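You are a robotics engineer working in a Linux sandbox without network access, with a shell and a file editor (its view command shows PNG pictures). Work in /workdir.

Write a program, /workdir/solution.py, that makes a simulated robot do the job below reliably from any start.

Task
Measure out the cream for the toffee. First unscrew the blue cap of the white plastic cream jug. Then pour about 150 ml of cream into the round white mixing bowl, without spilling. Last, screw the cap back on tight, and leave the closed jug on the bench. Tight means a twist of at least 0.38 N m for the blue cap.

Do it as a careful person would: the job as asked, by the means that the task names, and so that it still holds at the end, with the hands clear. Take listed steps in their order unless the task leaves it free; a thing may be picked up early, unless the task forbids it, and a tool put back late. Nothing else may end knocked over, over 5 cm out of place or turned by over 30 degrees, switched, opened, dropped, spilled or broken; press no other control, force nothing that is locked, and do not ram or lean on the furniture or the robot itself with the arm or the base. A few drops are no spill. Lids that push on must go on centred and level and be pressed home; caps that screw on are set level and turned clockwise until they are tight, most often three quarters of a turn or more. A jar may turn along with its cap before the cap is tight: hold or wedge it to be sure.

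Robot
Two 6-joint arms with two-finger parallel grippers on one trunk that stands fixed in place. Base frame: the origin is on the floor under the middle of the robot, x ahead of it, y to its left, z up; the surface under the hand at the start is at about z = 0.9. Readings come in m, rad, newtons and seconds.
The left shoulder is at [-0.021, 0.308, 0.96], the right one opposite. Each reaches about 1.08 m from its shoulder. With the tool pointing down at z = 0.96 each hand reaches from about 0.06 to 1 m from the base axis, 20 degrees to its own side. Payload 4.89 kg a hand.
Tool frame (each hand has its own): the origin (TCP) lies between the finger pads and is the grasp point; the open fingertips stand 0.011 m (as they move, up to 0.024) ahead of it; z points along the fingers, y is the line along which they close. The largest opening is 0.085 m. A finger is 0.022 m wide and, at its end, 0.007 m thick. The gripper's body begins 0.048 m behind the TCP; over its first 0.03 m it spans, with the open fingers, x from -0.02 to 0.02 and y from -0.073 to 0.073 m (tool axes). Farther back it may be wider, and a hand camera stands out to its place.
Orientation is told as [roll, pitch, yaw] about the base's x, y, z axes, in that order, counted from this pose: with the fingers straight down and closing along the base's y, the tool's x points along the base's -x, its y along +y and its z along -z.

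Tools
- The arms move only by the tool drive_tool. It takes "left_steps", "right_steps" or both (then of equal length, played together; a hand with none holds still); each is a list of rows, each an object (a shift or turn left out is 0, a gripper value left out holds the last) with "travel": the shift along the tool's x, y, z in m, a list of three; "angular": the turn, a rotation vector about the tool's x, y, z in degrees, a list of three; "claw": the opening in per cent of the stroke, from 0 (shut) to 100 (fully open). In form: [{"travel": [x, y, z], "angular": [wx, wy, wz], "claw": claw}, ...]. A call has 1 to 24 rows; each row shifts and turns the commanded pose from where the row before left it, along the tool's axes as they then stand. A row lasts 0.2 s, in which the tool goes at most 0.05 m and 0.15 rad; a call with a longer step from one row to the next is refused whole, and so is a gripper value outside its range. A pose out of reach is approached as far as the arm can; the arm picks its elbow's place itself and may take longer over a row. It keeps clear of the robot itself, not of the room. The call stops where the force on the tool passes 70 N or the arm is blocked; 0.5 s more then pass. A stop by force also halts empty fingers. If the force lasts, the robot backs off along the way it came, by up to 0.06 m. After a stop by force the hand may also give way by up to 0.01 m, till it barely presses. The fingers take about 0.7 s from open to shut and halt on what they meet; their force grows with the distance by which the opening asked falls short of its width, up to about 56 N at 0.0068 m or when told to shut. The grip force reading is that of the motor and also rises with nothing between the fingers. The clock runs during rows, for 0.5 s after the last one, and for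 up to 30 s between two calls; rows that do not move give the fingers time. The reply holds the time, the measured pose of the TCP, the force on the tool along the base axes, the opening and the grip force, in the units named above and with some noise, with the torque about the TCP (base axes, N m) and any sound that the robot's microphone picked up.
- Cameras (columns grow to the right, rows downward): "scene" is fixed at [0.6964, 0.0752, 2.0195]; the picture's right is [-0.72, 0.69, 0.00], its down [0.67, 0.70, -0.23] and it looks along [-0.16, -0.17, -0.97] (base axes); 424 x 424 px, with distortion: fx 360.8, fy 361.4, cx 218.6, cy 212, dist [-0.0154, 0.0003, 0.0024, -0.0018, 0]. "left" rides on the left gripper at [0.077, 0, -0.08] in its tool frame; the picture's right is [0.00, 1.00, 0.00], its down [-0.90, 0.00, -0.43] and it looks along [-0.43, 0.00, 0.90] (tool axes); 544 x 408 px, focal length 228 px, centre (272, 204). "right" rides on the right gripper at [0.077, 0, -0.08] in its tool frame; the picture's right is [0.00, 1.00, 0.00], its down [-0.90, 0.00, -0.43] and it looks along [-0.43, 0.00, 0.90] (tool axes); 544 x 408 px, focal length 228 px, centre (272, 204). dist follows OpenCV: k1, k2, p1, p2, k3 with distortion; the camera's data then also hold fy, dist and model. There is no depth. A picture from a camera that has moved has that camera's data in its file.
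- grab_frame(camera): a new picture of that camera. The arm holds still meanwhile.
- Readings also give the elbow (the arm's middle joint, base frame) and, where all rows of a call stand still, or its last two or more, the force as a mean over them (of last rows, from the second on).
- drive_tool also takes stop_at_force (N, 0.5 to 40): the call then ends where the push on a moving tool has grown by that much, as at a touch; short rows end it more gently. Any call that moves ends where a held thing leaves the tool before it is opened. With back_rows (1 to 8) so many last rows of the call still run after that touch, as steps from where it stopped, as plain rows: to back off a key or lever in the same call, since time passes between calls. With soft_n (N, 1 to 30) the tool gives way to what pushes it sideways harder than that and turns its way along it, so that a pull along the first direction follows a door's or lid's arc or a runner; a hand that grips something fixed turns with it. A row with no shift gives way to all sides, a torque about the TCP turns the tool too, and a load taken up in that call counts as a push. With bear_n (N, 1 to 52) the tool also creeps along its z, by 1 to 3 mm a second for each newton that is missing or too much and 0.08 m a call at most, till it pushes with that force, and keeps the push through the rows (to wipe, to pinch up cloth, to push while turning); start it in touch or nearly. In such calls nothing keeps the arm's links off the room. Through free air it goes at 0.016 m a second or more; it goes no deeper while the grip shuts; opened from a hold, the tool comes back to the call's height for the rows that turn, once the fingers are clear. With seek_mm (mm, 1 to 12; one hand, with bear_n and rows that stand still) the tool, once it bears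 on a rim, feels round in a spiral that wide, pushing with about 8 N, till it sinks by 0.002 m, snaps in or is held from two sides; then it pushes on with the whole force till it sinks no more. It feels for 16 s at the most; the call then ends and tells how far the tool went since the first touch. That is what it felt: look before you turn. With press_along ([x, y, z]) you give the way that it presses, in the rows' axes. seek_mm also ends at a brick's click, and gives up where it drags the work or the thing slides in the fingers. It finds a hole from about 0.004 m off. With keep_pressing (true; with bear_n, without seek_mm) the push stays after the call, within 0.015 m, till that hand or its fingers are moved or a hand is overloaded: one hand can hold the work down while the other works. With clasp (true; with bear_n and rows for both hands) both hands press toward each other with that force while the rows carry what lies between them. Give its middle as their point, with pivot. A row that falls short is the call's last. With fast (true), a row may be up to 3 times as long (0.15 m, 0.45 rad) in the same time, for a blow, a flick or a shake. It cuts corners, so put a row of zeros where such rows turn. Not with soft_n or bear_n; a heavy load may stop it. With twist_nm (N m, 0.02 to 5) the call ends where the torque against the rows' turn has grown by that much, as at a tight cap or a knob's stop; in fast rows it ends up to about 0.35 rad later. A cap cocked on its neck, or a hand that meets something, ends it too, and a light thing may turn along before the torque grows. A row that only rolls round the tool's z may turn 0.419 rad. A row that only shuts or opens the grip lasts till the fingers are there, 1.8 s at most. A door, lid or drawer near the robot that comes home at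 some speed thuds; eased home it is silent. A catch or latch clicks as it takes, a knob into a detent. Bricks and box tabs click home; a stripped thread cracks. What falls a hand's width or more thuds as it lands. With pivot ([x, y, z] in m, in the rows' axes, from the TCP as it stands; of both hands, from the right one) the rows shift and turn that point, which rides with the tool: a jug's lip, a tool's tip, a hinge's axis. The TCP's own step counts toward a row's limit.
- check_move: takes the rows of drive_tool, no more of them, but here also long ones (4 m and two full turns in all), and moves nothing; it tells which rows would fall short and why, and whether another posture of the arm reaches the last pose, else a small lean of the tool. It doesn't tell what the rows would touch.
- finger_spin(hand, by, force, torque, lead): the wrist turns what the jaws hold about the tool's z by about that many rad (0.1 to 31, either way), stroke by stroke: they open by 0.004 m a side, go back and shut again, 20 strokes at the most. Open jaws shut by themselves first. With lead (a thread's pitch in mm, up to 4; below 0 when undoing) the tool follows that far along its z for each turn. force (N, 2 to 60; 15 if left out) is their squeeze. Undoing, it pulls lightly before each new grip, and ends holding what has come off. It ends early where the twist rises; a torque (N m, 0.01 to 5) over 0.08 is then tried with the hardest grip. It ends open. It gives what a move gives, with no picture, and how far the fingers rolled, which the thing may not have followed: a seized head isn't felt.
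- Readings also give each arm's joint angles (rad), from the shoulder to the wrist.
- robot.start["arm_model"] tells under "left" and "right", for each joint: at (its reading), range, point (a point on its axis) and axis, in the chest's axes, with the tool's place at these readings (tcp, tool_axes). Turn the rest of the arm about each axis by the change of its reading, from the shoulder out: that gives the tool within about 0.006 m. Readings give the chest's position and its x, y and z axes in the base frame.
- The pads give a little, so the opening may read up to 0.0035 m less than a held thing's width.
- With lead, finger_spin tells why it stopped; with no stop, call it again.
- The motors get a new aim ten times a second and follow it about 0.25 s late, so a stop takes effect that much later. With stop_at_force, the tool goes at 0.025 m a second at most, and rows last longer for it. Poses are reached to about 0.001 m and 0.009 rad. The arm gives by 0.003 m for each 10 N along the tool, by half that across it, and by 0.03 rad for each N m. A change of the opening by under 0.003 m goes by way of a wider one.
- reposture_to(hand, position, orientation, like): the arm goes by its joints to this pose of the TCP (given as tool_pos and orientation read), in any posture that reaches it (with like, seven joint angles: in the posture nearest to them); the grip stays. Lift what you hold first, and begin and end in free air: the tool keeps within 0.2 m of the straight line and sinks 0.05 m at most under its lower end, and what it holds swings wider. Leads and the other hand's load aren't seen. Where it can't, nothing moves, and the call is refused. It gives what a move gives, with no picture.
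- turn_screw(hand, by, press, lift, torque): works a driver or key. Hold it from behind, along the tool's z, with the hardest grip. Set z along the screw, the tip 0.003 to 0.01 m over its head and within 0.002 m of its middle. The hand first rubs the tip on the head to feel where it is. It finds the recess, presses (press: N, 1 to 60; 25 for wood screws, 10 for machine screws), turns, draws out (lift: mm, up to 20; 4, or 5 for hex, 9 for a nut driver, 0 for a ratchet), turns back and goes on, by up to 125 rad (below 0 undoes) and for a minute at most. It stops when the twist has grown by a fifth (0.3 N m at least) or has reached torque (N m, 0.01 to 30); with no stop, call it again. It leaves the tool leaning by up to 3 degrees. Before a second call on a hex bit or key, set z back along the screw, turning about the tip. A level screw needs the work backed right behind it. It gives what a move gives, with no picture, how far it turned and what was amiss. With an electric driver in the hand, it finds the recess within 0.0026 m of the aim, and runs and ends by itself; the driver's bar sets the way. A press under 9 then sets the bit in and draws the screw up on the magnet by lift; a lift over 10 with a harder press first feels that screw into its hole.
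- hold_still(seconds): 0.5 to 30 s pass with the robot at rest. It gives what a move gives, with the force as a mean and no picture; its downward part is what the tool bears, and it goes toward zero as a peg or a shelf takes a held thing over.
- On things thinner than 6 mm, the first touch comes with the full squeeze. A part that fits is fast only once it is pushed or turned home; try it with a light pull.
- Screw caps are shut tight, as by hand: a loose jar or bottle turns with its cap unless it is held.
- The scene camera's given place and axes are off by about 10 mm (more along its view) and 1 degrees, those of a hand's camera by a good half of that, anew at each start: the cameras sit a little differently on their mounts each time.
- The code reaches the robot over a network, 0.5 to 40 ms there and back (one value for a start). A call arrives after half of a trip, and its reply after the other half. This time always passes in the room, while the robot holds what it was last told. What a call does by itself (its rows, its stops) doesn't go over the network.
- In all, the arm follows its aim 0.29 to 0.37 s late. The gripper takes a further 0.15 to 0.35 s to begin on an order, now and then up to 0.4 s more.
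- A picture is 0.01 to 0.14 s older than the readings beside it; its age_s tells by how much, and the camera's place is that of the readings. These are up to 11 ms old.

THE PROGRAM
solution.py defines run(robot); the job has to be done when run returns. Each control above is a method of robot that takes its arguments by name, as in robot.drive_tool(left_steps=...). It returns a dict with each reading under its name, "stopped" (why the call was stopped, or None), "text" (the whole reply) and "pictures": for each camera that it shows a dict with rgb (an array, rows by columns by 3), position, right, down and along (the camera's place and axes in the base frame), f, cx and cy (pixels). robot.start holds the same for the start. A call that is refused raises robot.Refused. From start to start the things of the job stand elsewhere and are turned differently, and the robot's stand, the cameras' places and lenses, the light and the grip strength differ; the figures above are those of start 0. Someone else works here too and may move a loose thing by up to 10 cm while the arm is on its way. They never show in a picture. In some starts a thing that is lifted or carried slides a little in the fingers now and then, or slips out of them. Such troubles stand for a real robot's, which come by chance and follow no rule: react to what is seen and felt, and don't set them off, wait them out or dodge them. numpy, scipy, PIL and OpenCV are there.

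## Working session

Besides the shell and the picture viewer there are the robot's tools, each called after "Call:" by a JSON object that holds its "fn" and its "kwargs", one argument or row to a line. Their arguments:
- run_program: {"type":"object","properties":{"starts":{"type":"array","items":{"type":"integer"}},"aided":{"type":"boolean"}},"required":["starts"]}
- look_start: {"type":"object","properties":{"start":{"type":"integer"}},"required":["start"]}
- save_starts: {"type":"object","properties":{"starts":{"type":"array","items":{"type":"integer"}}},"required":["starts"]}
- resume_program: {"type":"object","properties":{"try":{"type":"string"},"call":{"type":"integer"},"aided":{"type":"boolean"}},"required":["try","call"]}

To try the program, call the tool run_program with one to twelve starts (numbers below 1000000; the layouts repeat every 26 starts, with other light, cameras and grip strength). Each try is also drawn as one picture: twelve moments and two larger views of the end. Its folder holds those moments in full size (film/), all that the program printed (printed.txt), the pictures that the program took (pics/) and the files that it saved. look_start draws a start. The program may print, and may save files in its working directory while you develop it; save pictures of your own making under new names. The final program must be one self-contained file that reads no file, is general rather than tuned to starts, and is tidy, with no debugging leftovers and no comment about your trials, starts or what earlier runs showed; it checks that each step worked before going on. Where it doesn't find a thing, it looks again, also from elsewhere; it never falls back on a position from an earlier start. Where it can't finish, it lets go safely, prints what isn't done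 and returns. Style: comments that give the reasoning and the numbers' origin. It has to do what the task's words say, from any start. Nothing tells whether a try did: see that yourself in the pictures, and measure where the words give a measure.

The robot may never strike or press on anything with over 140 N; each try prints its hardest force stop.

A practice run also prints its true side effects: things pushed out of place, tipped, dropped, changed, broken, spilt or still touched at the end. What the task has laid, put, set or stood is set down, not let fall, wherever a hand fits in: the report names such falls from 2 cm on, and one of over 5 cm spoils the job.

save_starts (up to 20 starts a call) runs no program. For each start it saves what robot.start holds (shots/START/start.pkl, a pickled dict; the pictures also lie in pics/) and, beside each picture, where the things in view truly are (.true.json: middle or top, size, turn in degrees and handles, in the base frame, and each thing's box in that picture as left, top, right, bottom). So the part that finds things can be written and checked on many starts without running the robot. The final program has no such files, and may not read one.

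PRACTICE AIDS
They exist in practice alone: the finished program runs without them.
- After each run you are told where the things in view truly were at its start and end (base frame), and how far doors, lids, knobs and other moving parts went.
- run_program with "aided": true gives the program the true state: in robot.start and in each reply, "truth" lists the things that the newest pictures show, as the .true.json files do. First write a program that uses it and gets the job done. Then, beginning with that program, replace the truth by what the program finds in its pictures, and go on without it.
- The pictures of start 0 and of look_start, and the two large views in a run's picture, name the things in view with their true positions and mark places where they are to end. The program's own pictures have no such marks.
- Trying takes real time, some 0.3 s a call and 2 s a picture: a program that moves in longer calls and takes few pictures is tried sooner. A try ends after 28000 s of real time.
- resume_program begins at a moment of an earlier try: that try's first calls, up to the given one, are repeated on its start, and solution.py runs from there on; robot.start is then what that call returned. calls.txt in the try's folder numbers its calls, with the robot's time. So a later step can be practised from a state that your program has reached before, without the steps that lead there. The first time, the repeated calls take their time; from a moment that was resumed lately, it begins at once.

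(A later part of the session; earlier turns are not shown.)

View /workdir/dev/m.png

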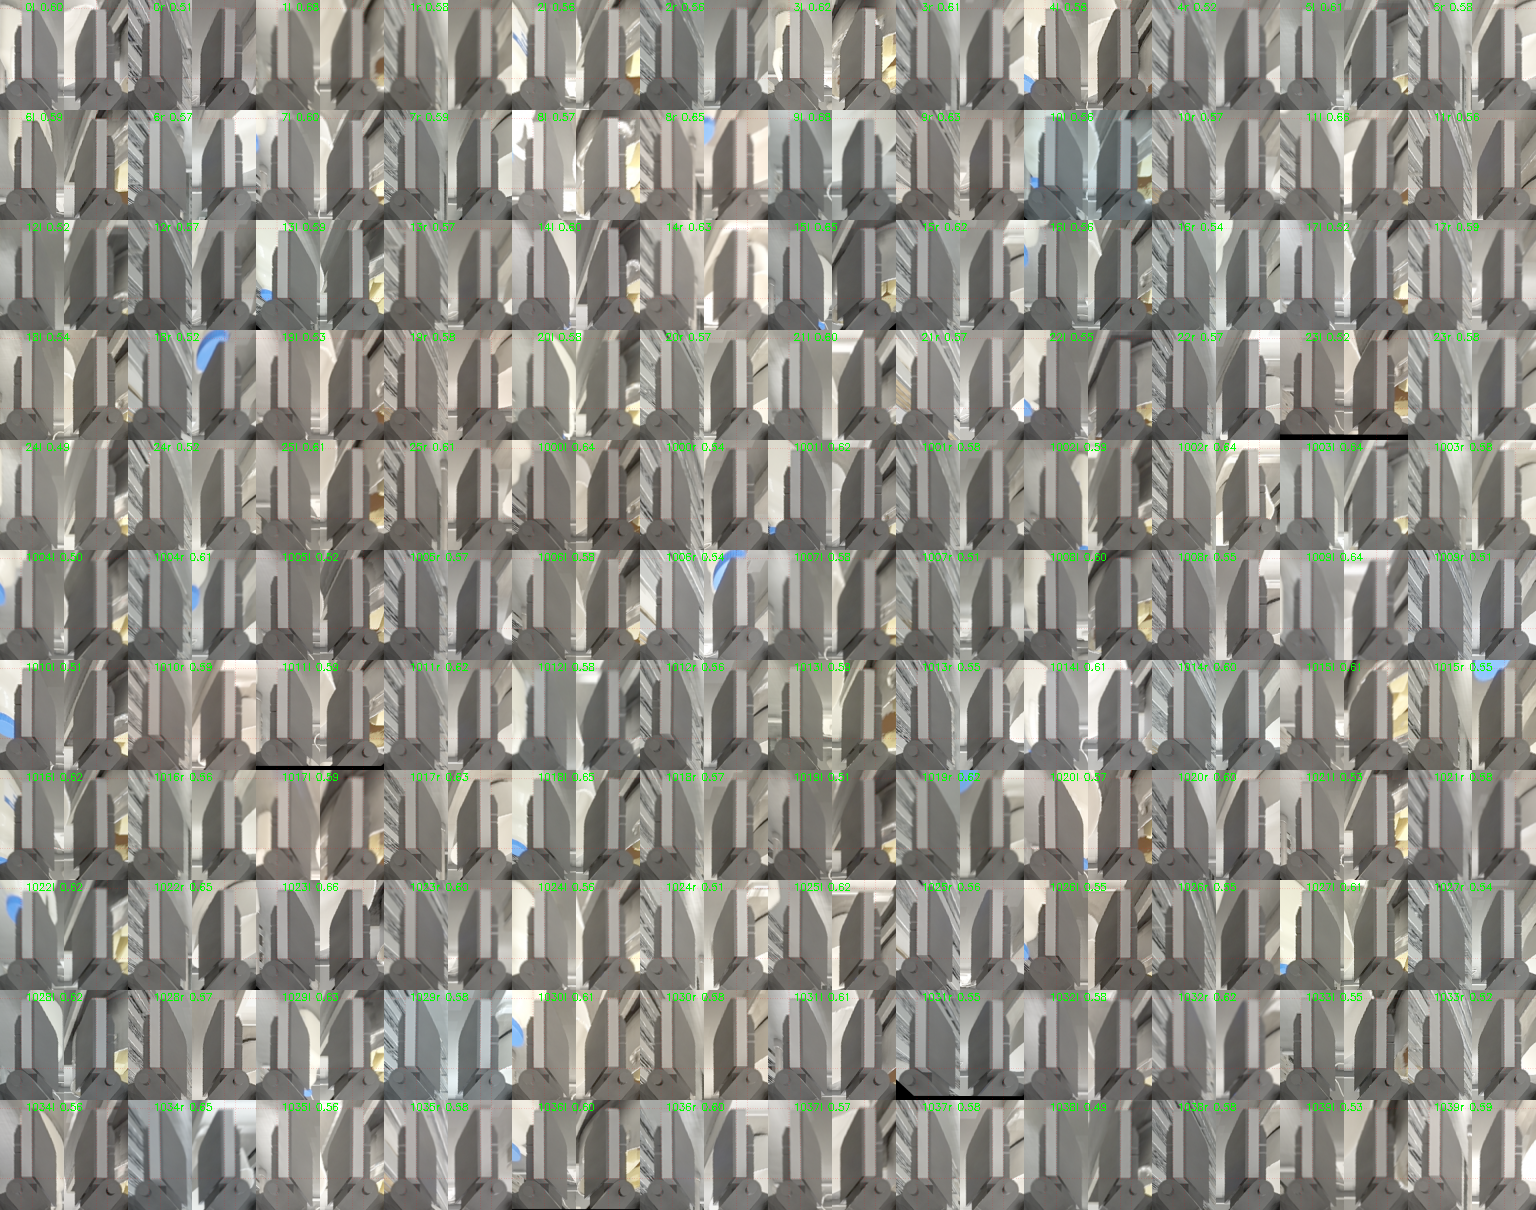

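```bash
cd /workdir; ls; ls dev; wc -l dev/p*.py; cat dev/p1.py
```

```text
dev
pics
runs
shots
solution.py
start0
cam.py
dbg.py
e1.py
e2.py
e3.py
e4.py
e5.py
e6.py
e7.py
e8.py
e9.py
kin.py
lib0.py
m.png
m2.png
mk.sh
mont.py
p1.py
p2.py
p3.py
sc0.png
sc1.png
sc2.png
summ.py
t1.py
t2.py
t_bowl.py
t_plan.py
t_pour.py
t_scene.py
util.py
  281 dev/p1.py
  301 dev/p2.py
  587 dev/p3.py
 1169 total
import cv2
import numpy as np
from scipy import ndimage, optimize
from scipy.spatial.transform import Rotation, Slerp

UP = np.array([0.0, 0.0, 1.0])
TOOL_DOWN = np.diag([-1.0, 1.0, -1.0])      # the tool's axes at orientation [0, 0, 0]
OTHER = {"left": "right", "right": "left"}
BENCH_Z = 0.9

# The jug (m), measured in its own frame: origin under the neck, x toward the handle. Each level
# is a rounded rectangle |x|^n + |y / 0.8|^n = h^n with the half length h listed here.
JUG_LEVELS = [0.0, 0.002, 0.008, 0.115, 0.128, 0.14, 0.152, 0.162, 0.19, 0.2, 0.212, 0.222, 0.248]
JUG_HALF = [0.044, 0.052, 0.055, 0.055, 0.053, 0.048, 0.041, 0.038, 0.0355, 0.033, 0.025, 0.018, 0.017]
JUG_ASPECT, JUG_POWER, JUG_HEIGHT = 0.8, 3.5, 0.248
HANDLE_LINE = [(0.02, 0.218), (0.036, 0.215), (0.052, 0.208), (0.061, 0.193), (0.068, 0.174),
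               (0.068, 0.155), (0.066, 0.135), (0.055, 0.117)]           # (x, z) of its middle
HANDLE_RADIUS = 0.008
CAP_RADIUS, CAP_HEIGHT = 0.0211, 0.014
CAP_ON_JUG = BENCH_Z + 0.244                # height of the cap's middle when it is tight
CAP_ON_BENCH = BENCH_Z + CAP_HEIGHT / 2
BOWL_RADIUS, BOWL_HEIGHT, SCALE_HEIGHT = 0.096, 0.129, 0.078
# Edges of an open finger as the hand's camera sees them (tool frame, mm): six of the pad, one of its link.
FINGER_EDGES = np.array([
    [(11, 49.5, -23), (11, 49.5, 10.7)], [(11, 49.5, 10.7), (11, 42.5, 10.7)], [(11, 42.5, 10.7), (-11, 42.5, 10.7)],
    [(-11, 42.5, 10.7), (-11, 42.5, -23)], [(11, 43.9, 10.7), (11, 43.9, -23)], [(11, 44, -24.3), (11, 49.5, -24.3)],
    [(13, 44.5, -28.5), (13, 33, -41)]])


def unit(v):
    return v / np.linalg.norm(v, axis=-1, keepdims=True)


def turn(vector):
    return Rotation.from_rotvec(vector.reshape(-1, 3)).as_matrix().reshape(*vector.shape, 3)


def turn_vector(matrix):
    return Rotation.from_matrix(matrix).as_rotvec()


def heading(angle):
    return np.stack([np.cos(angle), np.sin(angle), np.zeros_like(angle)], -1)


def wrap(angle):
    return (angle + np.pi) % (2 * np.pi) - np.pi


def at_height(point, z):
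    return np.array([point[0], point[1], z])


def lattice(reach, step, depth=0.0):
    """Shifts on a grid, up to `reach` either way in x and y and `depth` in z."""
    axes = [np.arange(-round(r / step), round(r / step) + 1) * step for r in (reach, reach, depth)]
    return np.stack(np.meshgrid(*axes), -1).reshape(-1, 3)


class View:
    """A picture with its camera, and the direction of the edges in it."""

    def __init__(self, picture):
        self.rgb = np.asarray(picture["rgb"], np.float32)
        self.eye = np.array(picture["position"], float)
        self.axes = np.array([picture["right"], picture["down"], picture["along"]], float)
        self.focal = np.array([picture["f"], picture.get("fy", picture["f"])])
        self.centre = np.array([picture["cx"], picture["cy"]]) - 0.5
        self.dist = np.array(picture.get("dist", np.zeros(5)), float)
        # Edges are kept as twice their angle, so it is all one which side is the brighter, and
        # with a strength that levels off just above the picture's grain, so that a faint edge of
        # the white jug on a highlight counts as much as a hard one.
        soft = cv2.GaussianBlur(self.rgb, (0, 0), 1.0)
        gx, gy = (cv2.Sobel(soft, cv2.CV_32F, a, 1 - a) / 8 for a in (1, 0))
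        power = (gx * gx + gy * gy).sum(2)
        grain = max(2.0, 6 * np.percentile(power, 25))
        self.edges = np.dstack([(gx * gx - gy * gy).sum(2), (2 * gx * gy).sum(2)]) / (power + grain)[..., None]
        self.free = np.ones(power.shape, np.float32)

    def distort(self, flat):
        k1, k2, p1, p2, k3 = self.dist
        x, y = flat[..., 0], flat[..., 1]
        r = x * x + y * y
        gain = 1 + r * (k1 + r * (k2 + r * k3))
        return np.stack([x * gain + 2 * p1 * x * y + p2 * (r + 2 * x * x),
                         y * gain + 2 * p2 * x * y + p1 * (r + 2 * y * y)], -1)

    def project(self, points):
        local = (points - self.eye) @ self.axes.T
        flat = np.clip(local[..., :2] / np.maximum(local[..., 2:], 1e-3), -2, 2)
        return (self.distort(flat) if self.dist.any() else flat) * self.focal + self.centre

    def ray(self, pixels):
        flat = (pixels - self.centre) / self.focal
        ideal = flat
        for _ in range(4):
            ideal = ideal + flat - self.distort(ideal)
        return unit(np.concatenate([ideal, np.ones_like(ideal[..., :1])], -1) @ self.axes)

    def sample(self, image, points):
        """The image's values at a 2-d array of points in space; zero outside the picture."""
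        return cv2.remap(image, self.project(points).astype(np.float32), None, cv2.INTER_LINEAR)

    def hide(self, balls, radii):
        """Leave out of every match what these balls (the robot's own parts) cover."""
        for ball, radius in zip(balls, radii):
            sight = unit(ball - self.eye)
            if sight @ self.axes[2] > 0.3 and np.linalg.norm(ball - self.eye) > 2 * radius:
                ring = ball + radius * unit(np.cross(sight, COMPASS @ self.axes[:2]))
                cv2.fillConvexPoly(self.free, cv2.convexHull(self.project(ring).astype(np.int32)), 0)
        self.edges *= self.free[..., None]

    def match(self, points, tangents, shifts, blur=0.0):
        """For each shift of a curve in space, how well edges run along it: 1 all round, 0 by chance.

        Up to half of the curve may be hidden at no cost.
        """
        edges = cv2.GaussianBlur(self.edges, (0, 0), blur) if blur else self.edges
        field = np.dstack([edges, self.free])
        a, b = unit(self.project(points + 1e-3 * tangents) - self.project(points) + 1e-9).T
        scores = []
        for i in range(0, len(shifts), 2000):
            seen = self.sample(field, shifts[i:i + 2000, None] + points)
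            agreement = seen[..., 0] @ (b * b - a * a) - seen[..., 1] @ (2 * a * b)
            scores.append(agreement / np.maximum(seen[..., 2].sum(1), len(points) / 2))
        return np.concatenate(scores)


def mount_error(view, tcp, axes):
    """Where a hand camera truly sits, less where it is said to (its own axes), from the open fingers.

    Their edges have to lie on edges, the pads' faces on something dark, and the pads' sides, which
    catch the light, on something lighter. The mount's half degree of tilt is left: it is absorbed
    at the pads, and makes only 1 mm at 0.1 m beyond them.
    """
    def both(points):
        return np.vstack([points, points * [1, -1, 1]]) / 1000 @ axes.T

    outline = both(np.vstack([np.linspace(a, b, 14)[1:-1] for a, b in FINGER_EDGES]))
    tangents = unit(both(np.repeat(FINGER_EDGES[:, 1] - FINGER_EDGES[:, 0], 12, 0)))
    far_face, face, side = (both(np.linspace((x, y, -21), (x, y, 8), 8)) for x, y in ((-8, 42.5), (7, 42.5), (11, 46.8)))
    light = np.log((view.rgb.mean(2) + 5) / (np.median(view.rgb) + 5))
    best = np.zeros(3)
    for reach, step in ((0.018, 0.0012), (0.0018, 0.0003)):
        errors = best + lattice(reach, step, 2 * reach)
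        shifts = tcp - errors @ view.axes
        fits = view.match(tcp + outline, tangents, shifts - tcp, blur=1.5)
        a, b, c = (np.vstack([view.sample(light, part[:, None] + line) for part in np.array_split(shifts, 4)])
                   for line in (far_face, face, side))
        scores = fits + (np.clip(c - b, -0.4, 0.4) - np.clip(a, -0.4, 0)).mean(1)
        best = errors[scores.argmax()]
    return best, fits[scores.argmax()]


def circle(radius, count):
    angles = np.linspace(0, 2 * np.pi, count, endpoint=False)
    return radius * heading(angles), heading(angles + np.pi / 2)


CAP_EDGES = np.vstack([circle(CAP_RADIUS, 90)[0] + s * CAP_HEIGHT / 2 * UP for s in (-1, 1)])
COMPASS = circle(1.0, 32)[0][:, :2]


def blue_patches(view):
    """Each deep blue patch, largest first, as how far it reaches (px) in every compass direction.

    The arms' pale blue covers have nearly as much green as blue, and so drop out.
    """
    red, green, blue = np.moveaxis(cv2.GaussianBlur(view.rgb, (0, 0), 0.7), 2, 0)
    depth = blue - (red + green) / 2
    mask = (depth > 35) & (blue > 1.25 * green) & (blue > 1.5 * red)
    count, labels, stats, _ = cv2.connectedComponentsWithStats(mask.astype(np.uint8))
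    patches = []
    for label in sorted(range(1, count), key=lambda i: -stats[i, 4]):
        if stats[label, 4] < 40:
            break
        # The outline is taken at a fixed share of the patch's own colour, to a quarter pixel.
        x, y, width, height = stats[label, :4]
        window = np.s_[max(y - 3, 0):y + height + 3, max(x - 3, 0):x + width + 3]
        near = ndimage.binary_dilation(labels[window] == label, iterations=2)
        fine = cv2.resize(depth[window] * near, None, fx=4, fy=4) > 0.42 * np.median(depth[labels == label])
        contours = cv2.findContours(fine.astype(np.uint8), cv2.RETR_EXTERNAL, cv2.CHAIN_APPROX_NONE)[0]
        contour = max(contours, key=cv2.contourArea)
        if cv2.contourArea(contour) > 0.85 * cv2.contourArea(cv2.convexHull(contour)):
            pixels = (contour[:, 0] + 0.5) / 4 - 0.5 + [window[1].start, window[0].start]
            patches.append((pixels @ COMPASS.T).max(0))
    return patches


def fit_cap(view, patch, z=None, level=True):
    """The cap that best gives a patch's outline: its middle, its lean (a turn), the misfit in radii.

    Its size tells how far away it is. So does a known height z, but only from above; so that is
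    not imposed but weighed in, a millimetre as two pixels.
    """
    pixel = 2 * patch @ COMPASS / len(COMPASS)
    start = view.eye + view.ray(pixel) * view.focal[0] * CAP_RADIUS / patch.mean()

    def unpack(v):
        return v[:3], np.zeros(3) if level else at_height(v[3:], 0)

    def misfit(v):
        middle, lean = unpack(v)
        outline = (view.project(middle + CAP_EDGES @ turn(lean).T) @ COMPASS.T).max(0)
        return np.append(outline - patch, 0 if z is None else 2000 * (middle[2] - z))

    fit = optimize.least_squares(misfit, [*start, 0, 0], x_scale=[1e-3] * 3 + [0.03] * 2)
    return *unpack(fit.x), np.sqrt(np.mean(fit.fun ** 2)) / patch.mean()


def fit_bowl(view, near, reach):
    """The middle of the bowl's rim within `reach` of a point and at its height, and how well it fits."""
    rim, tangents = circle(BOWL_RADIUS, 90)
    for shifts in (lattice(reach, 0.003), lattice(0.004, 0.001)):
        scores = view.match(near + rim, tangents, shifts)
        near = near + shifts[scores.argmax()]
    return near, scores.max()


def jug_excess(points):
    """How far points (jug frame) lie outside the jug's body, sideways; below zero inside."""
    x, y, z = np.moveaxis(points, -1, 0)
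    size = (abs(x) ** JUG_POWER + abs(y / JUG_ASPECT) ** JUG_POWER) ** (1 / JUG_POWER)
    return size - np.interp(z, JUG_LEVELS, JUG_HALF, left=0, right=0)


def jug_surface():
    """Points and normals of the body on a grid of level by angle, and of the handle's middle line."""
    levels = np.linspace(0, JUG_HEIGHT, 100)
    ring = heading(np.linspace(0, 2 * np.pi, 121))
    ring = ring / np.linalg.norm(ring, JUG_POWER, axis=1, keepdims=True) * [1, JUG_ASPECT, 0]
    body = np.interp(levels, JUG_LEVELS, JUG_HALF)[:, None, None] * ring + levels[:, None, None] * UP
    normals = unit(np.cross(np.gradient(body, axis=1), np.gradient(body, axis=0)))
    knots = np.insert(np.array(HANDLE_LINE), 1, 0, axis=1)
    handle = np.vstack([np.linspace(a, b, 8, endpoint=False) for a, b in zip(knots, knots[1:])])
    return body, normals, handle


JUG_BODY, JUG_NORMALS, JUG_HANDLE = jug_surface()


def jug_outline(eye, place, yaw, capped):
    """The edges that an upright jug shows to a camera: points and tangents in the base frame."""
    spin = turn(yaw * UP)
    eye = (eye - place) @ spin
    # The body's outline is where its surface turns away from the camera.
    facing = ((eye - JUG_BODY) * JUG_NORMALS).sum(2) > 0
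    grazing = np.zeros_like(facing)
    grazing[1:] |= facing[1:] != facing[:-1]
    grazing[:, 1:] |= facing[:, 1:] != facing[:, :-1]
    along = unit(np.gradient(JUG_HANDLE, axis=0))
    across = HANDLE_RADIUS * unit(np.cross(along, eye - JUG_HANDLE))
    points = [JUG_BODY[grazing], JUG_HANDLE + across, JUG_HANDLE - across]
    tangents = [unit(np.cross(JUG_NORMALS[grazing], eye - JUG_BODY[grazing])), along, along]
    if not capped:
        points.append(JUG_BODY[-1])
        tangents.append(unit(np.gradient(JUG_BODY[-1], axis=0)))
    points, tangents = np.vstack(points), np.vstack(tangents)
    # Drop what the body or the cap hides, and thin the rest to an even spacing as it is seen.
    sight = unit(eye - points)
    seen = jug_excess(points[:, None] + sight[:, None] * np.linspace(0, 0.25, 26)[:, None]).min(1) > -0.001
    at_top = points + sight * (JUG_HEIGHT - points[:, 2:]) / sight[:, 2:]
    if capped:
        seen &= np.hypot(at_top[:, 0], at_top[:, 1]) > CAP_RADIUS + 0.002
    keep = np.flatnonzero(seen)[np.unique(np.round(at_top[seen] / 0.002), axis=0, return_index=True)[1]]
    return place + points[keep] @ spin.T, tangents[keep] @ spin.T


def fit_jug(view, place, reach, capped, yaw=None):
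    """Place and yaw of the jug within `reach` of a place (and 30 degrees of a yaw), and how well it fits."""
    first_turns = np.arange(-180, 180, 10) if yaw is None else np.arange(-30, 31, 10)
    place, yaw, score = at_height(place, BENCH_Z), yaw or 0.0, 0.0
    stages = ((lattice(reach, 0.004), first_turns, 1.0),
              (lattice(0.006, 0.0015), np.arange(-12, 13, 4), 0.0),
              (lattice(0.002, 0.0005), np.arange(-3, 4), 0.0))
    for shifts, turns, blur in stages:
        yaws = yaw + np.radians(turns)
        scores = np.array([view.match(*jug_outline(view.eye, place, a, capped), shifts, blur) for a in yaws])
        i, j = np.unravel_index(scores.argmax(), scores.shape)
        place, yaw, score = place + shifts[j], wrap(yaws[i]), scores[i, j]
    return place, yaw, score
```

```bash
cd /workdir; cat dev/p2.py; cat dev/dbg.py; cat dev/mk.sh
```

```text
# ---------------------------------------------------------------- the arms and the room

class Trouble(Exception):
    """A step did not work out as it should; it may be tried again."""


def tool_axes(yaw, lean=0.0):
    """The tool with its fingers closing level, leaning from straight down so as to point along `yaw`."""
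    return turn(np.multiply.outer(yaw, UP)) @ turn(np.multiply.outer(lean, [0, -1, 0])) @ TOOL_DOWN


def dot(a, b):
    return (a * b).sum(-1)


class Arm:
    """One arm in the posture it starts in (elbow up), with its links as chains of balls."""

    # Balls along the upper arm, elbow, forearm and three wrist links: how many, and their radius.
    LINKS = ((7, 0.055), (3, 0.06), (9, 0.042), (4, 0.045), (3, 0.045), (5, 0.043))
    # Balls in the tool frame (x, y, z, radius): the camera, the box opposite it, knuckles, open fingers.
    HAND = np.array([(0.08, 0, -0.092, 0.03), (-0.05, 0, -0.1, 0.032)] + [
        (0, s * y, z, r) for s in (-1, 1) for y, z, r in
        ((0.02, -0.066, 0.024), (0.052, -0.062, 0.024), (0.054, -0.032, 0.016), (0.047, -0.015, 0.012),
         (0.046, 0.002, 0.012))])
    RADII = np.concatenate([np.full(count, radius) for count, radius in LINKS] + [HAND[:, 3]])
    NEAR_LINKS, WRIST_ON, GRIPPER = np.s_[:17], np.s_[19:], np.s_[29:]

    def __init__(self, start, hand):
        model = start["arm_model"][hand]
        points, axes = np.array(model["point"]), np.array(model["axis"])
        side = unit(points[1] - points[0])
        self.mirror = np.array([1.0, -1.0 if hand == "left" else 1.0, 1.0])
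        self.base = points[0] + start["chest position"]
        self.offsets = (points[[1, 3, 5]] - points[0]) @ side
        self.upper, self.fore = (np.linalg.norm(np.cross(points[b] - points[a], side)) for a, b in ((1, 3), (3, 4)))
        self.wrist = abs((points[6] - points[5]) @ axes[5])
        self.tool = abs((model["tcp"] - points[5]) @ axes[6])
        # Stay off the joints' ends, and off a straight wrist, where the posture could flip.
        self.limits = np.delete(model["range"], 2, 0) + [0.15, -0.15]
        self.limits[4] = 0.35, np.pi - 0.35

    def joints(self, tcp, axes):
        """Joint angles for tool poses; NaN where one is out of reach."""
        x, z = axes[..., 0] * self.mirror, axes[..., 2] * self.mirror
        centre = (tcp - self.base) * self.mirror - self.tool * z
        with np.errstate(invalid="ignore"):
            pan = (np.arctan2(centre[..., 1], centre[..., 0])
                   - np.arcsin(self.offsets[2] / np.hypot(centre[..., 0], centre[..., 1])))
            out, side = heading(pan), heading(pan + np.pi / 2)
            droop = np.arctan2(-dot(z, out), -z[..., 2])
            link = np.cos(droop)[..., None] * out - np.sin(droop)[..., None] * UP
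            far, high = dot(centre - self.wrist * link, out), dot(centre - self.wrist * link, UP)
            elbow = np.arccos((far ** 2 + high ** 2 - self.upper ** 2 - self.fore ** 2) / (2 * self.upper * self.fore))
        lift = np.arctan2(far, high) - np.arctan2(self.fore * np.sin(elbow), self.upper + self.fore * np.cos(elbow))
        roll = np.arctan2(dot(np.cross(x, link), z), -dot(link, x))
        return np.stack([pan, lift, elbow, lift + elbow - droop, np.arccos(np.clip(dot(z, side), -1, 1)), roll], -1)

    def shape(self, joints):
        """The TCP, the tool's axes and the balls' middles at these joint angles."""
        pan, lift, elbow, bend, swing, roll = np.moveaxis(joints[..., None], -2, 0)
        out, side = heading(pan[..., 0]), heading(pan[..., 0] + np.pi / 2)
        droop = lift + elbow - bend
        link = np.cos(droop) * out - np.sin(droop) * UP
        z = np.cos(swing) * side - np.sin(swing) * (np.sin(droop) * out + np.cos(droop) * UP)
        x = -np.cos(roll) * link - np.sin(roll) * np.cross(z, link)
        at_elbow = self.upper * (np.sin(lift) * out + np.cos(lift) * UP)
        at_wrist = at_elbow + self.fore * (np.sin(lift + elbow) * out + np.cos(lift + elbow) * UP)
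        a, b, c = (offset * side for offset in self.offsets)
        centre = at_wrist + c + self.wrist * link
        ends = ((a, at_elbow + a), (at_elbow + b + 0.02 * side, at_elbow + a + 0.01 * side),
                (at_elbow + b, at_wrist + b), (at_wrist + b - 0.015 * side, at_wrist + c),
                (at_wrist + c - 0.015 * link, centre), (centre - 0.015 * z, centre + (self.tool - 0.1) * z))
        links = np.concatenate([np.linspace(*pair, count, axis=-2) for pair, (count, _) in zip(ends, self.LINKS)], -2)
        tcp = self.base + (centre + self.tool * z) * self.mirror
        x, z = x * self.mirror, z * self.mirror
        axes = np.stack([x, np.cross(z, x), z], -1)
        hand = tcp[..., None, :] + self.HAND[:, :3] @ np.swapaxes(axes, -1, -2)
        return tcp, axes, np.concatenate([self.base + links * self.mirror, hand], -2)


class Room:
    """The kitchen's furniture, laid out from where the bowl is first seen on its scale."""

    # Boxes as (x from, x to, y from, y to, z from, z to): x and y from the middle of the scale's
    # platform, z from the bench top. They were measured in the camera pictures, to about 0.01 m.
    FURNITURE = np.array([
        (-0.30, 9, -9, 9, -9, 0),                       # bench
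        (-0.37, 9, -9, -0.63, -9, 9),                   # tray rack
        (0.115, 9, -9, 9, 0.395, 9),                    # shelves, with all that is on them
        (0.12, 0.16, -0.57, -0.53, 0, 9),               # their post
        (0.26, 9, -9, 9, 0, 9),                         # socket and back rail
        (-0.175, 0.1, -0.105, 0.105, 0, SCALE_HEIGHT),  # scale
        (-0.21, 9, 0.16, 9, 0, 0.08)])                  # hob
    PAN_TOP, PAN_RADIUS = (0.02, 0.32, 0.215), 0.17     # with its handles
    TRUNK = np.array([(-0.06, 0.17, -0.55, 0.55, 0, 0.8), (-0.06, 0.03, -0.03, 0.03, 0, 9)])    # beam, mast

    def __init__(self, bowl):
        self.origin = at_height(bowl, BENCH_Z)
        self.bowl = bowl
        self.jug = None                 # the jug's place while it stands free, else None

    def distance(self, points, with_jug=True):
        boxes = np.vstack([self.FURNITURE + np.repeat(self.origin, 2), self.TRUNK])
        beyond = np.maximum(boxes[:, 0::2] - points[..., None, :], points[..., None, :] - boxes[:, 1::2])
        nearest = (np.linalg.norm(np.maximum(beyond, 0), axis=-1) + np.minimum(beyond.max(-1), 0)).min(-1)
        drums = [(self.origin + self.PAN_TOP, self.PAN_RADIUS), (self.bowl, BOWL_RADIUS + 0.006)]   # with its spout
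        if with_jug and self.jug is not None:
            drums += [(self.jug + 0.222 * UP, 0.077), (self.jug + 0.252 * UP, CAP_RADIUS)]      # handle, cap
        for top, radius in drums:
            beyond = np.stack([np.linalg.norm((points - top)[..., :2], axis=-1) - radius, (points - top)[..., 2]])
            nearest = np.minimum(nearest, np.linalg.norm(np.maximum(beyond, 0), axis=0) + np.minimum(beyond.max(0), 0))
        return nearest

    def on_bench(self, point):
        x, y, _ = point - self.origin
        return -0.33 < x < 0.26 and -0.63 < y < 0.3

    def is_free(self, point, radius):
        """Whether a place on the bench has this much free room round it."""
        return self.on_bench(point) and self.distance(at_height(point, BENCH_Z + 0.07), with_jug=False) > radius


def gap_between(balls, radii, others, other_radii):
    squares = (dot(balls, balls)[..., None] + dot(others, others)[..., None, :]
               - 2 * balls @ np.swapaxes(others, -1, -2))
    return (np.sqrt(abs(squares)) - radii[:, None] - other_radii).min((-1, -2))


def straight(start, end, count=60):
    """Poses on the straight way from one pose (TCP, axes) to another."""
    share = np.linspace(0, 1, count)[:, None]
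    return start[0] + share * (end[0] - start[0]), turn(share * turn_vector(end[1] @ start[1].T)) @ start[1]


class Hands:
    """The robot's controls in the base frame, with moves that keep off the room."""

    MARGIN = 0.04       # from the room and the other arm; the room is known to about 0.015

    def __init__(self, robot):
        self.robot, self.reading = robot, robot.start
        self.arms = {hand: Arm(robot.start, hand) for hand in OTHER}
        self.room = None
        self.camera_error = {camera: np.zeros(3) for camera in ("scene", "left", "right")}

    def call(self, control, **arguments):
        try:
            self.reading = getattr(self.robot, control)(**arguments)
        except self.robot.Refused as refusal:
            raise Trouble(f"{control} was refused: {refusal}") from refusal
        return self.reading["stopped"] or ""

    def drive(self, hand, rows, **options):
        return self.call("drive_tool", **{hand + "_steps": rows}, **options)

    def pose(self, hand):
        spin = Rotation.from_euler("xyz", self.reading[hand + "_orientation"]).as_matrix()
        return np.array(self.reading[hand + "_tool_pos"]), spin @ TOOL_DOWN

    def joints(self, hand):
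        return np.delete(self.reading[hand + "_joint angles"], 2)

    def balls(self, hand):
        return self.arms[hand].shape(self.joints(hand))[2]

    def width(self, hand):
        return self.reading[hand + "_grip_width"]

    def grip(self, hand, percent):
        self.drive(hand, [{"claw": percent}])
        return self.width(hand)

    def load(self, hand, seconds):
        """The mean weight (N) that a hand bears."""
        self.call("hold_still", seconds=seconds)
        return -self.reading[hand + "_mean force"][2]

    def picture(self, camera):
        return self.robot.grab_frame(camera=camera)["pictures"][camera]

    def view(self, camera):
        view = View(self.picture(camera))
        view.eye += self.camera_error[camera] @ view.axes
        for hand in OTHER:
            view.hide(self.balls(hand), Arm.RADII + (0.01 if camera == "scene" else 0))
        return view

    def clearance(self, hand, joints, with_jug=True, with_other=True):
        """The arm's least distance from anything at these joint angles; -1 where it can't take them."""
        arm = self.arms[hand]
        within = ((joints > arm.limits[:, 0]) & (joints < arm.limits[:, 1])).all(-1)
        return np.where(within, self.gap(hand, np.nan_to_num(joints), with_jug, with_other), -1.0)

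    def gap(self, hand, joints, with_jug=True, with_other=True):
        balls, radii = self.arms[hand].shape(joints)[2], Arm.RADII
        gaps = [(self.room.distance(balls, with_jug) - radii).min(-1),
                gap_between(balls[..., Arm.GRIPPER, :], radii[Arm.GRIPPER],
                            balls[..., Arm.NEAR_LINKS, :], radii[Arm.NEAR_LINKS])]
        if with_other:
            gaps.append(gap_between(balls, radii, self.balls(OTHER[hand]), radii))
        return np.min(gaps, 0)

    def room_at(self, hand, tcp, axes, **options):
        return self.clearance(hand, self.arms[hand].joints(tcp, axes), **options)

    def follow(self, hand, path, pace=1.0, **options):
        """Drive through closely spaced poses. Pace 1 is 0.2 m/s or 0.6 rad/s, four fifths of the limit.

        Tells whether a touch that was asked for ended the move; any other stop is trouble.
        """
        tcps, axes = path
        turns = Rotation.from_matrix(axes)
        effort = np.maximum(np.linalg.norm(np.diff(tcps, axis=0), axis=1) / 0.04,
                            (turns[:-1].inv() * turns[1:]).magnitude() / 0.12) / pace
        progress = np.append(0, np.cumsum(effort + 1e-9))
        # The first and last row of each call are half as long, so that the cream isn't jerked about.
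        calls = int(np.ceil(progress[-1] / 23))
        lengths = np.array([0.5] + [1.0] * (int(np.ceil(progress[-1] / calls)) - 1) + [0.5])
        marks = np.append(0, np.cumsum(np.tile(lengths, calls)))
        marks = np.minimum(marks / marks[-1] * progress[-1], progress[-1])
        tcps = np.stack([np.interp(marks, progress, column) for column in tcps.T], -1)
        turns = Slerp(progress, turns)(marks)
        rows = [{"travel": shift.tolist(), "angular": spin.tolist()} for shift, spin in
                zip(turns[:-1].inv().apply(np.diff(tcps, axis=0)), (turns[:-1].inv() * turns[1:]).as_rotvec(True))]
        for i in range(0, len(rows), len(lengths)):
            stop = self.drive(hand, rows[i:i + len(lengths)], **options)
            if "as much as was asked" in stop:
                return True
            if stop:
                raise Trouble(stop)
        return False

    def move(self, hand, tcp, axes=None, pace=0.5, **options):
        """A straight move."""
        now = self.pose(hand)
        return self.follow(hand, straight(now, (tcp, now[1] if axes is None else axes)), pace, **options)

    def settle(self, hand, tcp, axes):
        """A straight move that ends within 1 mm: a long one alone misses by up to 3 mm."""
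        for _ in range(3):
            now = self.pose(hand)
            if np.linalg.norm(now[0] - tcp) < 0.001 and np.linalg.norm(turn_vector(axes @ now[1].T)) < 0.012:
                break
            self.move(hand, tcp, axes)

    def route(self, hand, goal):
        """Joint angles along a free way to `goal`: the direct one, bent at two points as far as needed."""
        arm, start = self.arms[hand], self.joints(hand)
        share = np.linspace(0, 1, 37)
        direct = start + share[:, None] * (goal - start)
        bumps = np.stack([np.interp(share, [0, 1 / 3, 2 / 3, 1], row) for row in np.eye(4)[1:3]], -1)
        # Where an end of the way is nearer to something than the margin, the way need only draw off from there.
        first, last = self.gap(hand, direct[[0, -1]]) - 0.003
        wanted = np.minimum(self.MARGIN, np.minimum(first + 0.15 * share, last + 0.15 * (1 - share)))
        low, high = np.minimum(arm.limits[:, 0], start), np.maximum(arm.limits[:, 1], start)
        random = np.random.default_rng(0)
        bends = np.zeros((1, 2, 6))
        for spread in (0.1, 0.2, 0.4, 0.4, 0.2, 0.2, 0.1, 0.1, 0.05, 0):
            ways = np.clip(direct + bumps @ bends, low, high)
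            gaps = self.gap(hand, ways)
            lack = np.maximum(wanted - gaps, 0)
            best = np.argmin(100 * (lack.max(1) + lack.mean(1)) + np.linalg.norm(bends, axis=(1, 2)))
            if lack[best].max() < 0.003:
                break
            bends = bends[best] + spread * random.normal(size=(80, 2, 6)) * np.linspace(0, 1, 80)[:, None, None]
        if (gaps[best] < np.minimum(wanted - 0.004, 0.015)).any():
            raise Trouble(f"no free way for the {hand} arm")
        return ways[best]

    def travel(self, hand, tcp, axes, pace=1.0):
        """Go to a pose through free air."""
        goal = self.arms[hand].joints(tcp, axes)
        if self.clearance(hand, goal) < 0:
            raise Trouble(f"no room for the {hand} arm at {np.round(tcp, 3)}")
        if abs(goal - self.joints(hand)).max() > 0.02:
            self.follow(hand, self.arms[hand].shape(self.route(hand, goal))[:2], pace)

    def wait_near(self, hand, tcp, axes, others_way=None):
        """Go to the roomy place nearest to `tcp`, clear also of the joint angles that the other arm is to take."""
        tcps = tcp + lattice(0.15, 0.03, 0.06) + 0.06 * UP
        joints = self.arms[hand].joints(tcps, axes)
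        gap = self.clearance(hand, joints)
        if others_way is not None:
            balls = self.arms[hand].shape(np.nan_to_num(joints))[2]
            for others in self.arms[OTHER[hand]].shape(others_way)[2]:
                gap = np.minimum(gap, gap_between(balls, Arm.RADII, others, Arm.RADII))
        cost = np.linalg.norm(tcps - tcp, axis=1) + 20 * np.maximum(self.MARGIN + 0.01 - gap, 0)
        self.travel(hand, tcps[cost.argmin()], axes)

    def rise(self, hand, z):
        """Take a hand straight up, or up and back where a shelf is over it, till all of it is above z."""
        tcp, axes = self.pose(hand)
        short = z - (self.balls(hand)[:, 2] - Arm.RADII)[Arm.WRIST_ON].min()
        if short > 0:
            ends = [tcp + short * UP - [back, 0, 0] for back in (0, 0.04, 0.08, 0.14, 0.2)]
            rooms = [self.room_at(hand, *straight((tcp, axes), (end, axes), 8), with_jug=False)[1:].min()
                     for end in ends]
            self.move(hand, ends[np.argmax(np.minimum(rooms, 0.02))])


# ---- development logging (not part of the final file)
import time as _time
np.set_printoptions(precision=4, suppress=True, linewidth=200)
_now = [0.0]
def log(*a):
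    print(f"[{_now[0]:.0f}]", *[f"{x:.3f}" if isinstance(x, (float, np.floating)) else x for x in a])
_call = Hands.call
def _logged(self, control, **k):
    stop = _call(self, control, **k)
    r = self.reading; _now[0] = r["t"]
    if stop or control == "finger_spin":
        log("  STOP", control, stop[:110], r.get("fingers rolled", ""))
    with open("trace.txt", "a") as f:
        print(r["t"], control, {a: (len(b) if a.endswith("steps") else b) for a, b in k.items()},
              *[(h[0], r[h + "_tool_pos"], r[h + "_orientation"], r.get(h + "_mean force", r[h + "_contact_force"]), r[h + "_wrist_torque"], r[h + "_grip_width"]) for h in OTHER], stop,
              [l for l in r["text"].split("\n") if not l.startswith(("left", "right", "chest", "t:", "truth", "stopped"))], file=f)
    return stop
Hands.call = _logged
_pic = Hands.picture
def _picture(self, camera):
    o = self.robot.grab_frame(camera=camera)
    for t in o.get("truth", []):
        if t["name"] in ("cream jug", "blue cap"):
            log("    true", t["name"], t["centre"], t["yaw"], t["tilt"])
    return o["pictures"][camera]
Hands.picture = _picture
_run = run
def run(robot):
    t0 = _time.time()
    try:
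        _run(robot)
    except SystemExit:
        pass
    log("END real", _time.time() - t0, "cpu", _time.process_time())
cd /workdir; cat dev/p1.py dev/p2.py dev/p3.py dev/dbg.py > solution.py; python3 -c "import ast;ast.parse(open('solution.py').read())"
```

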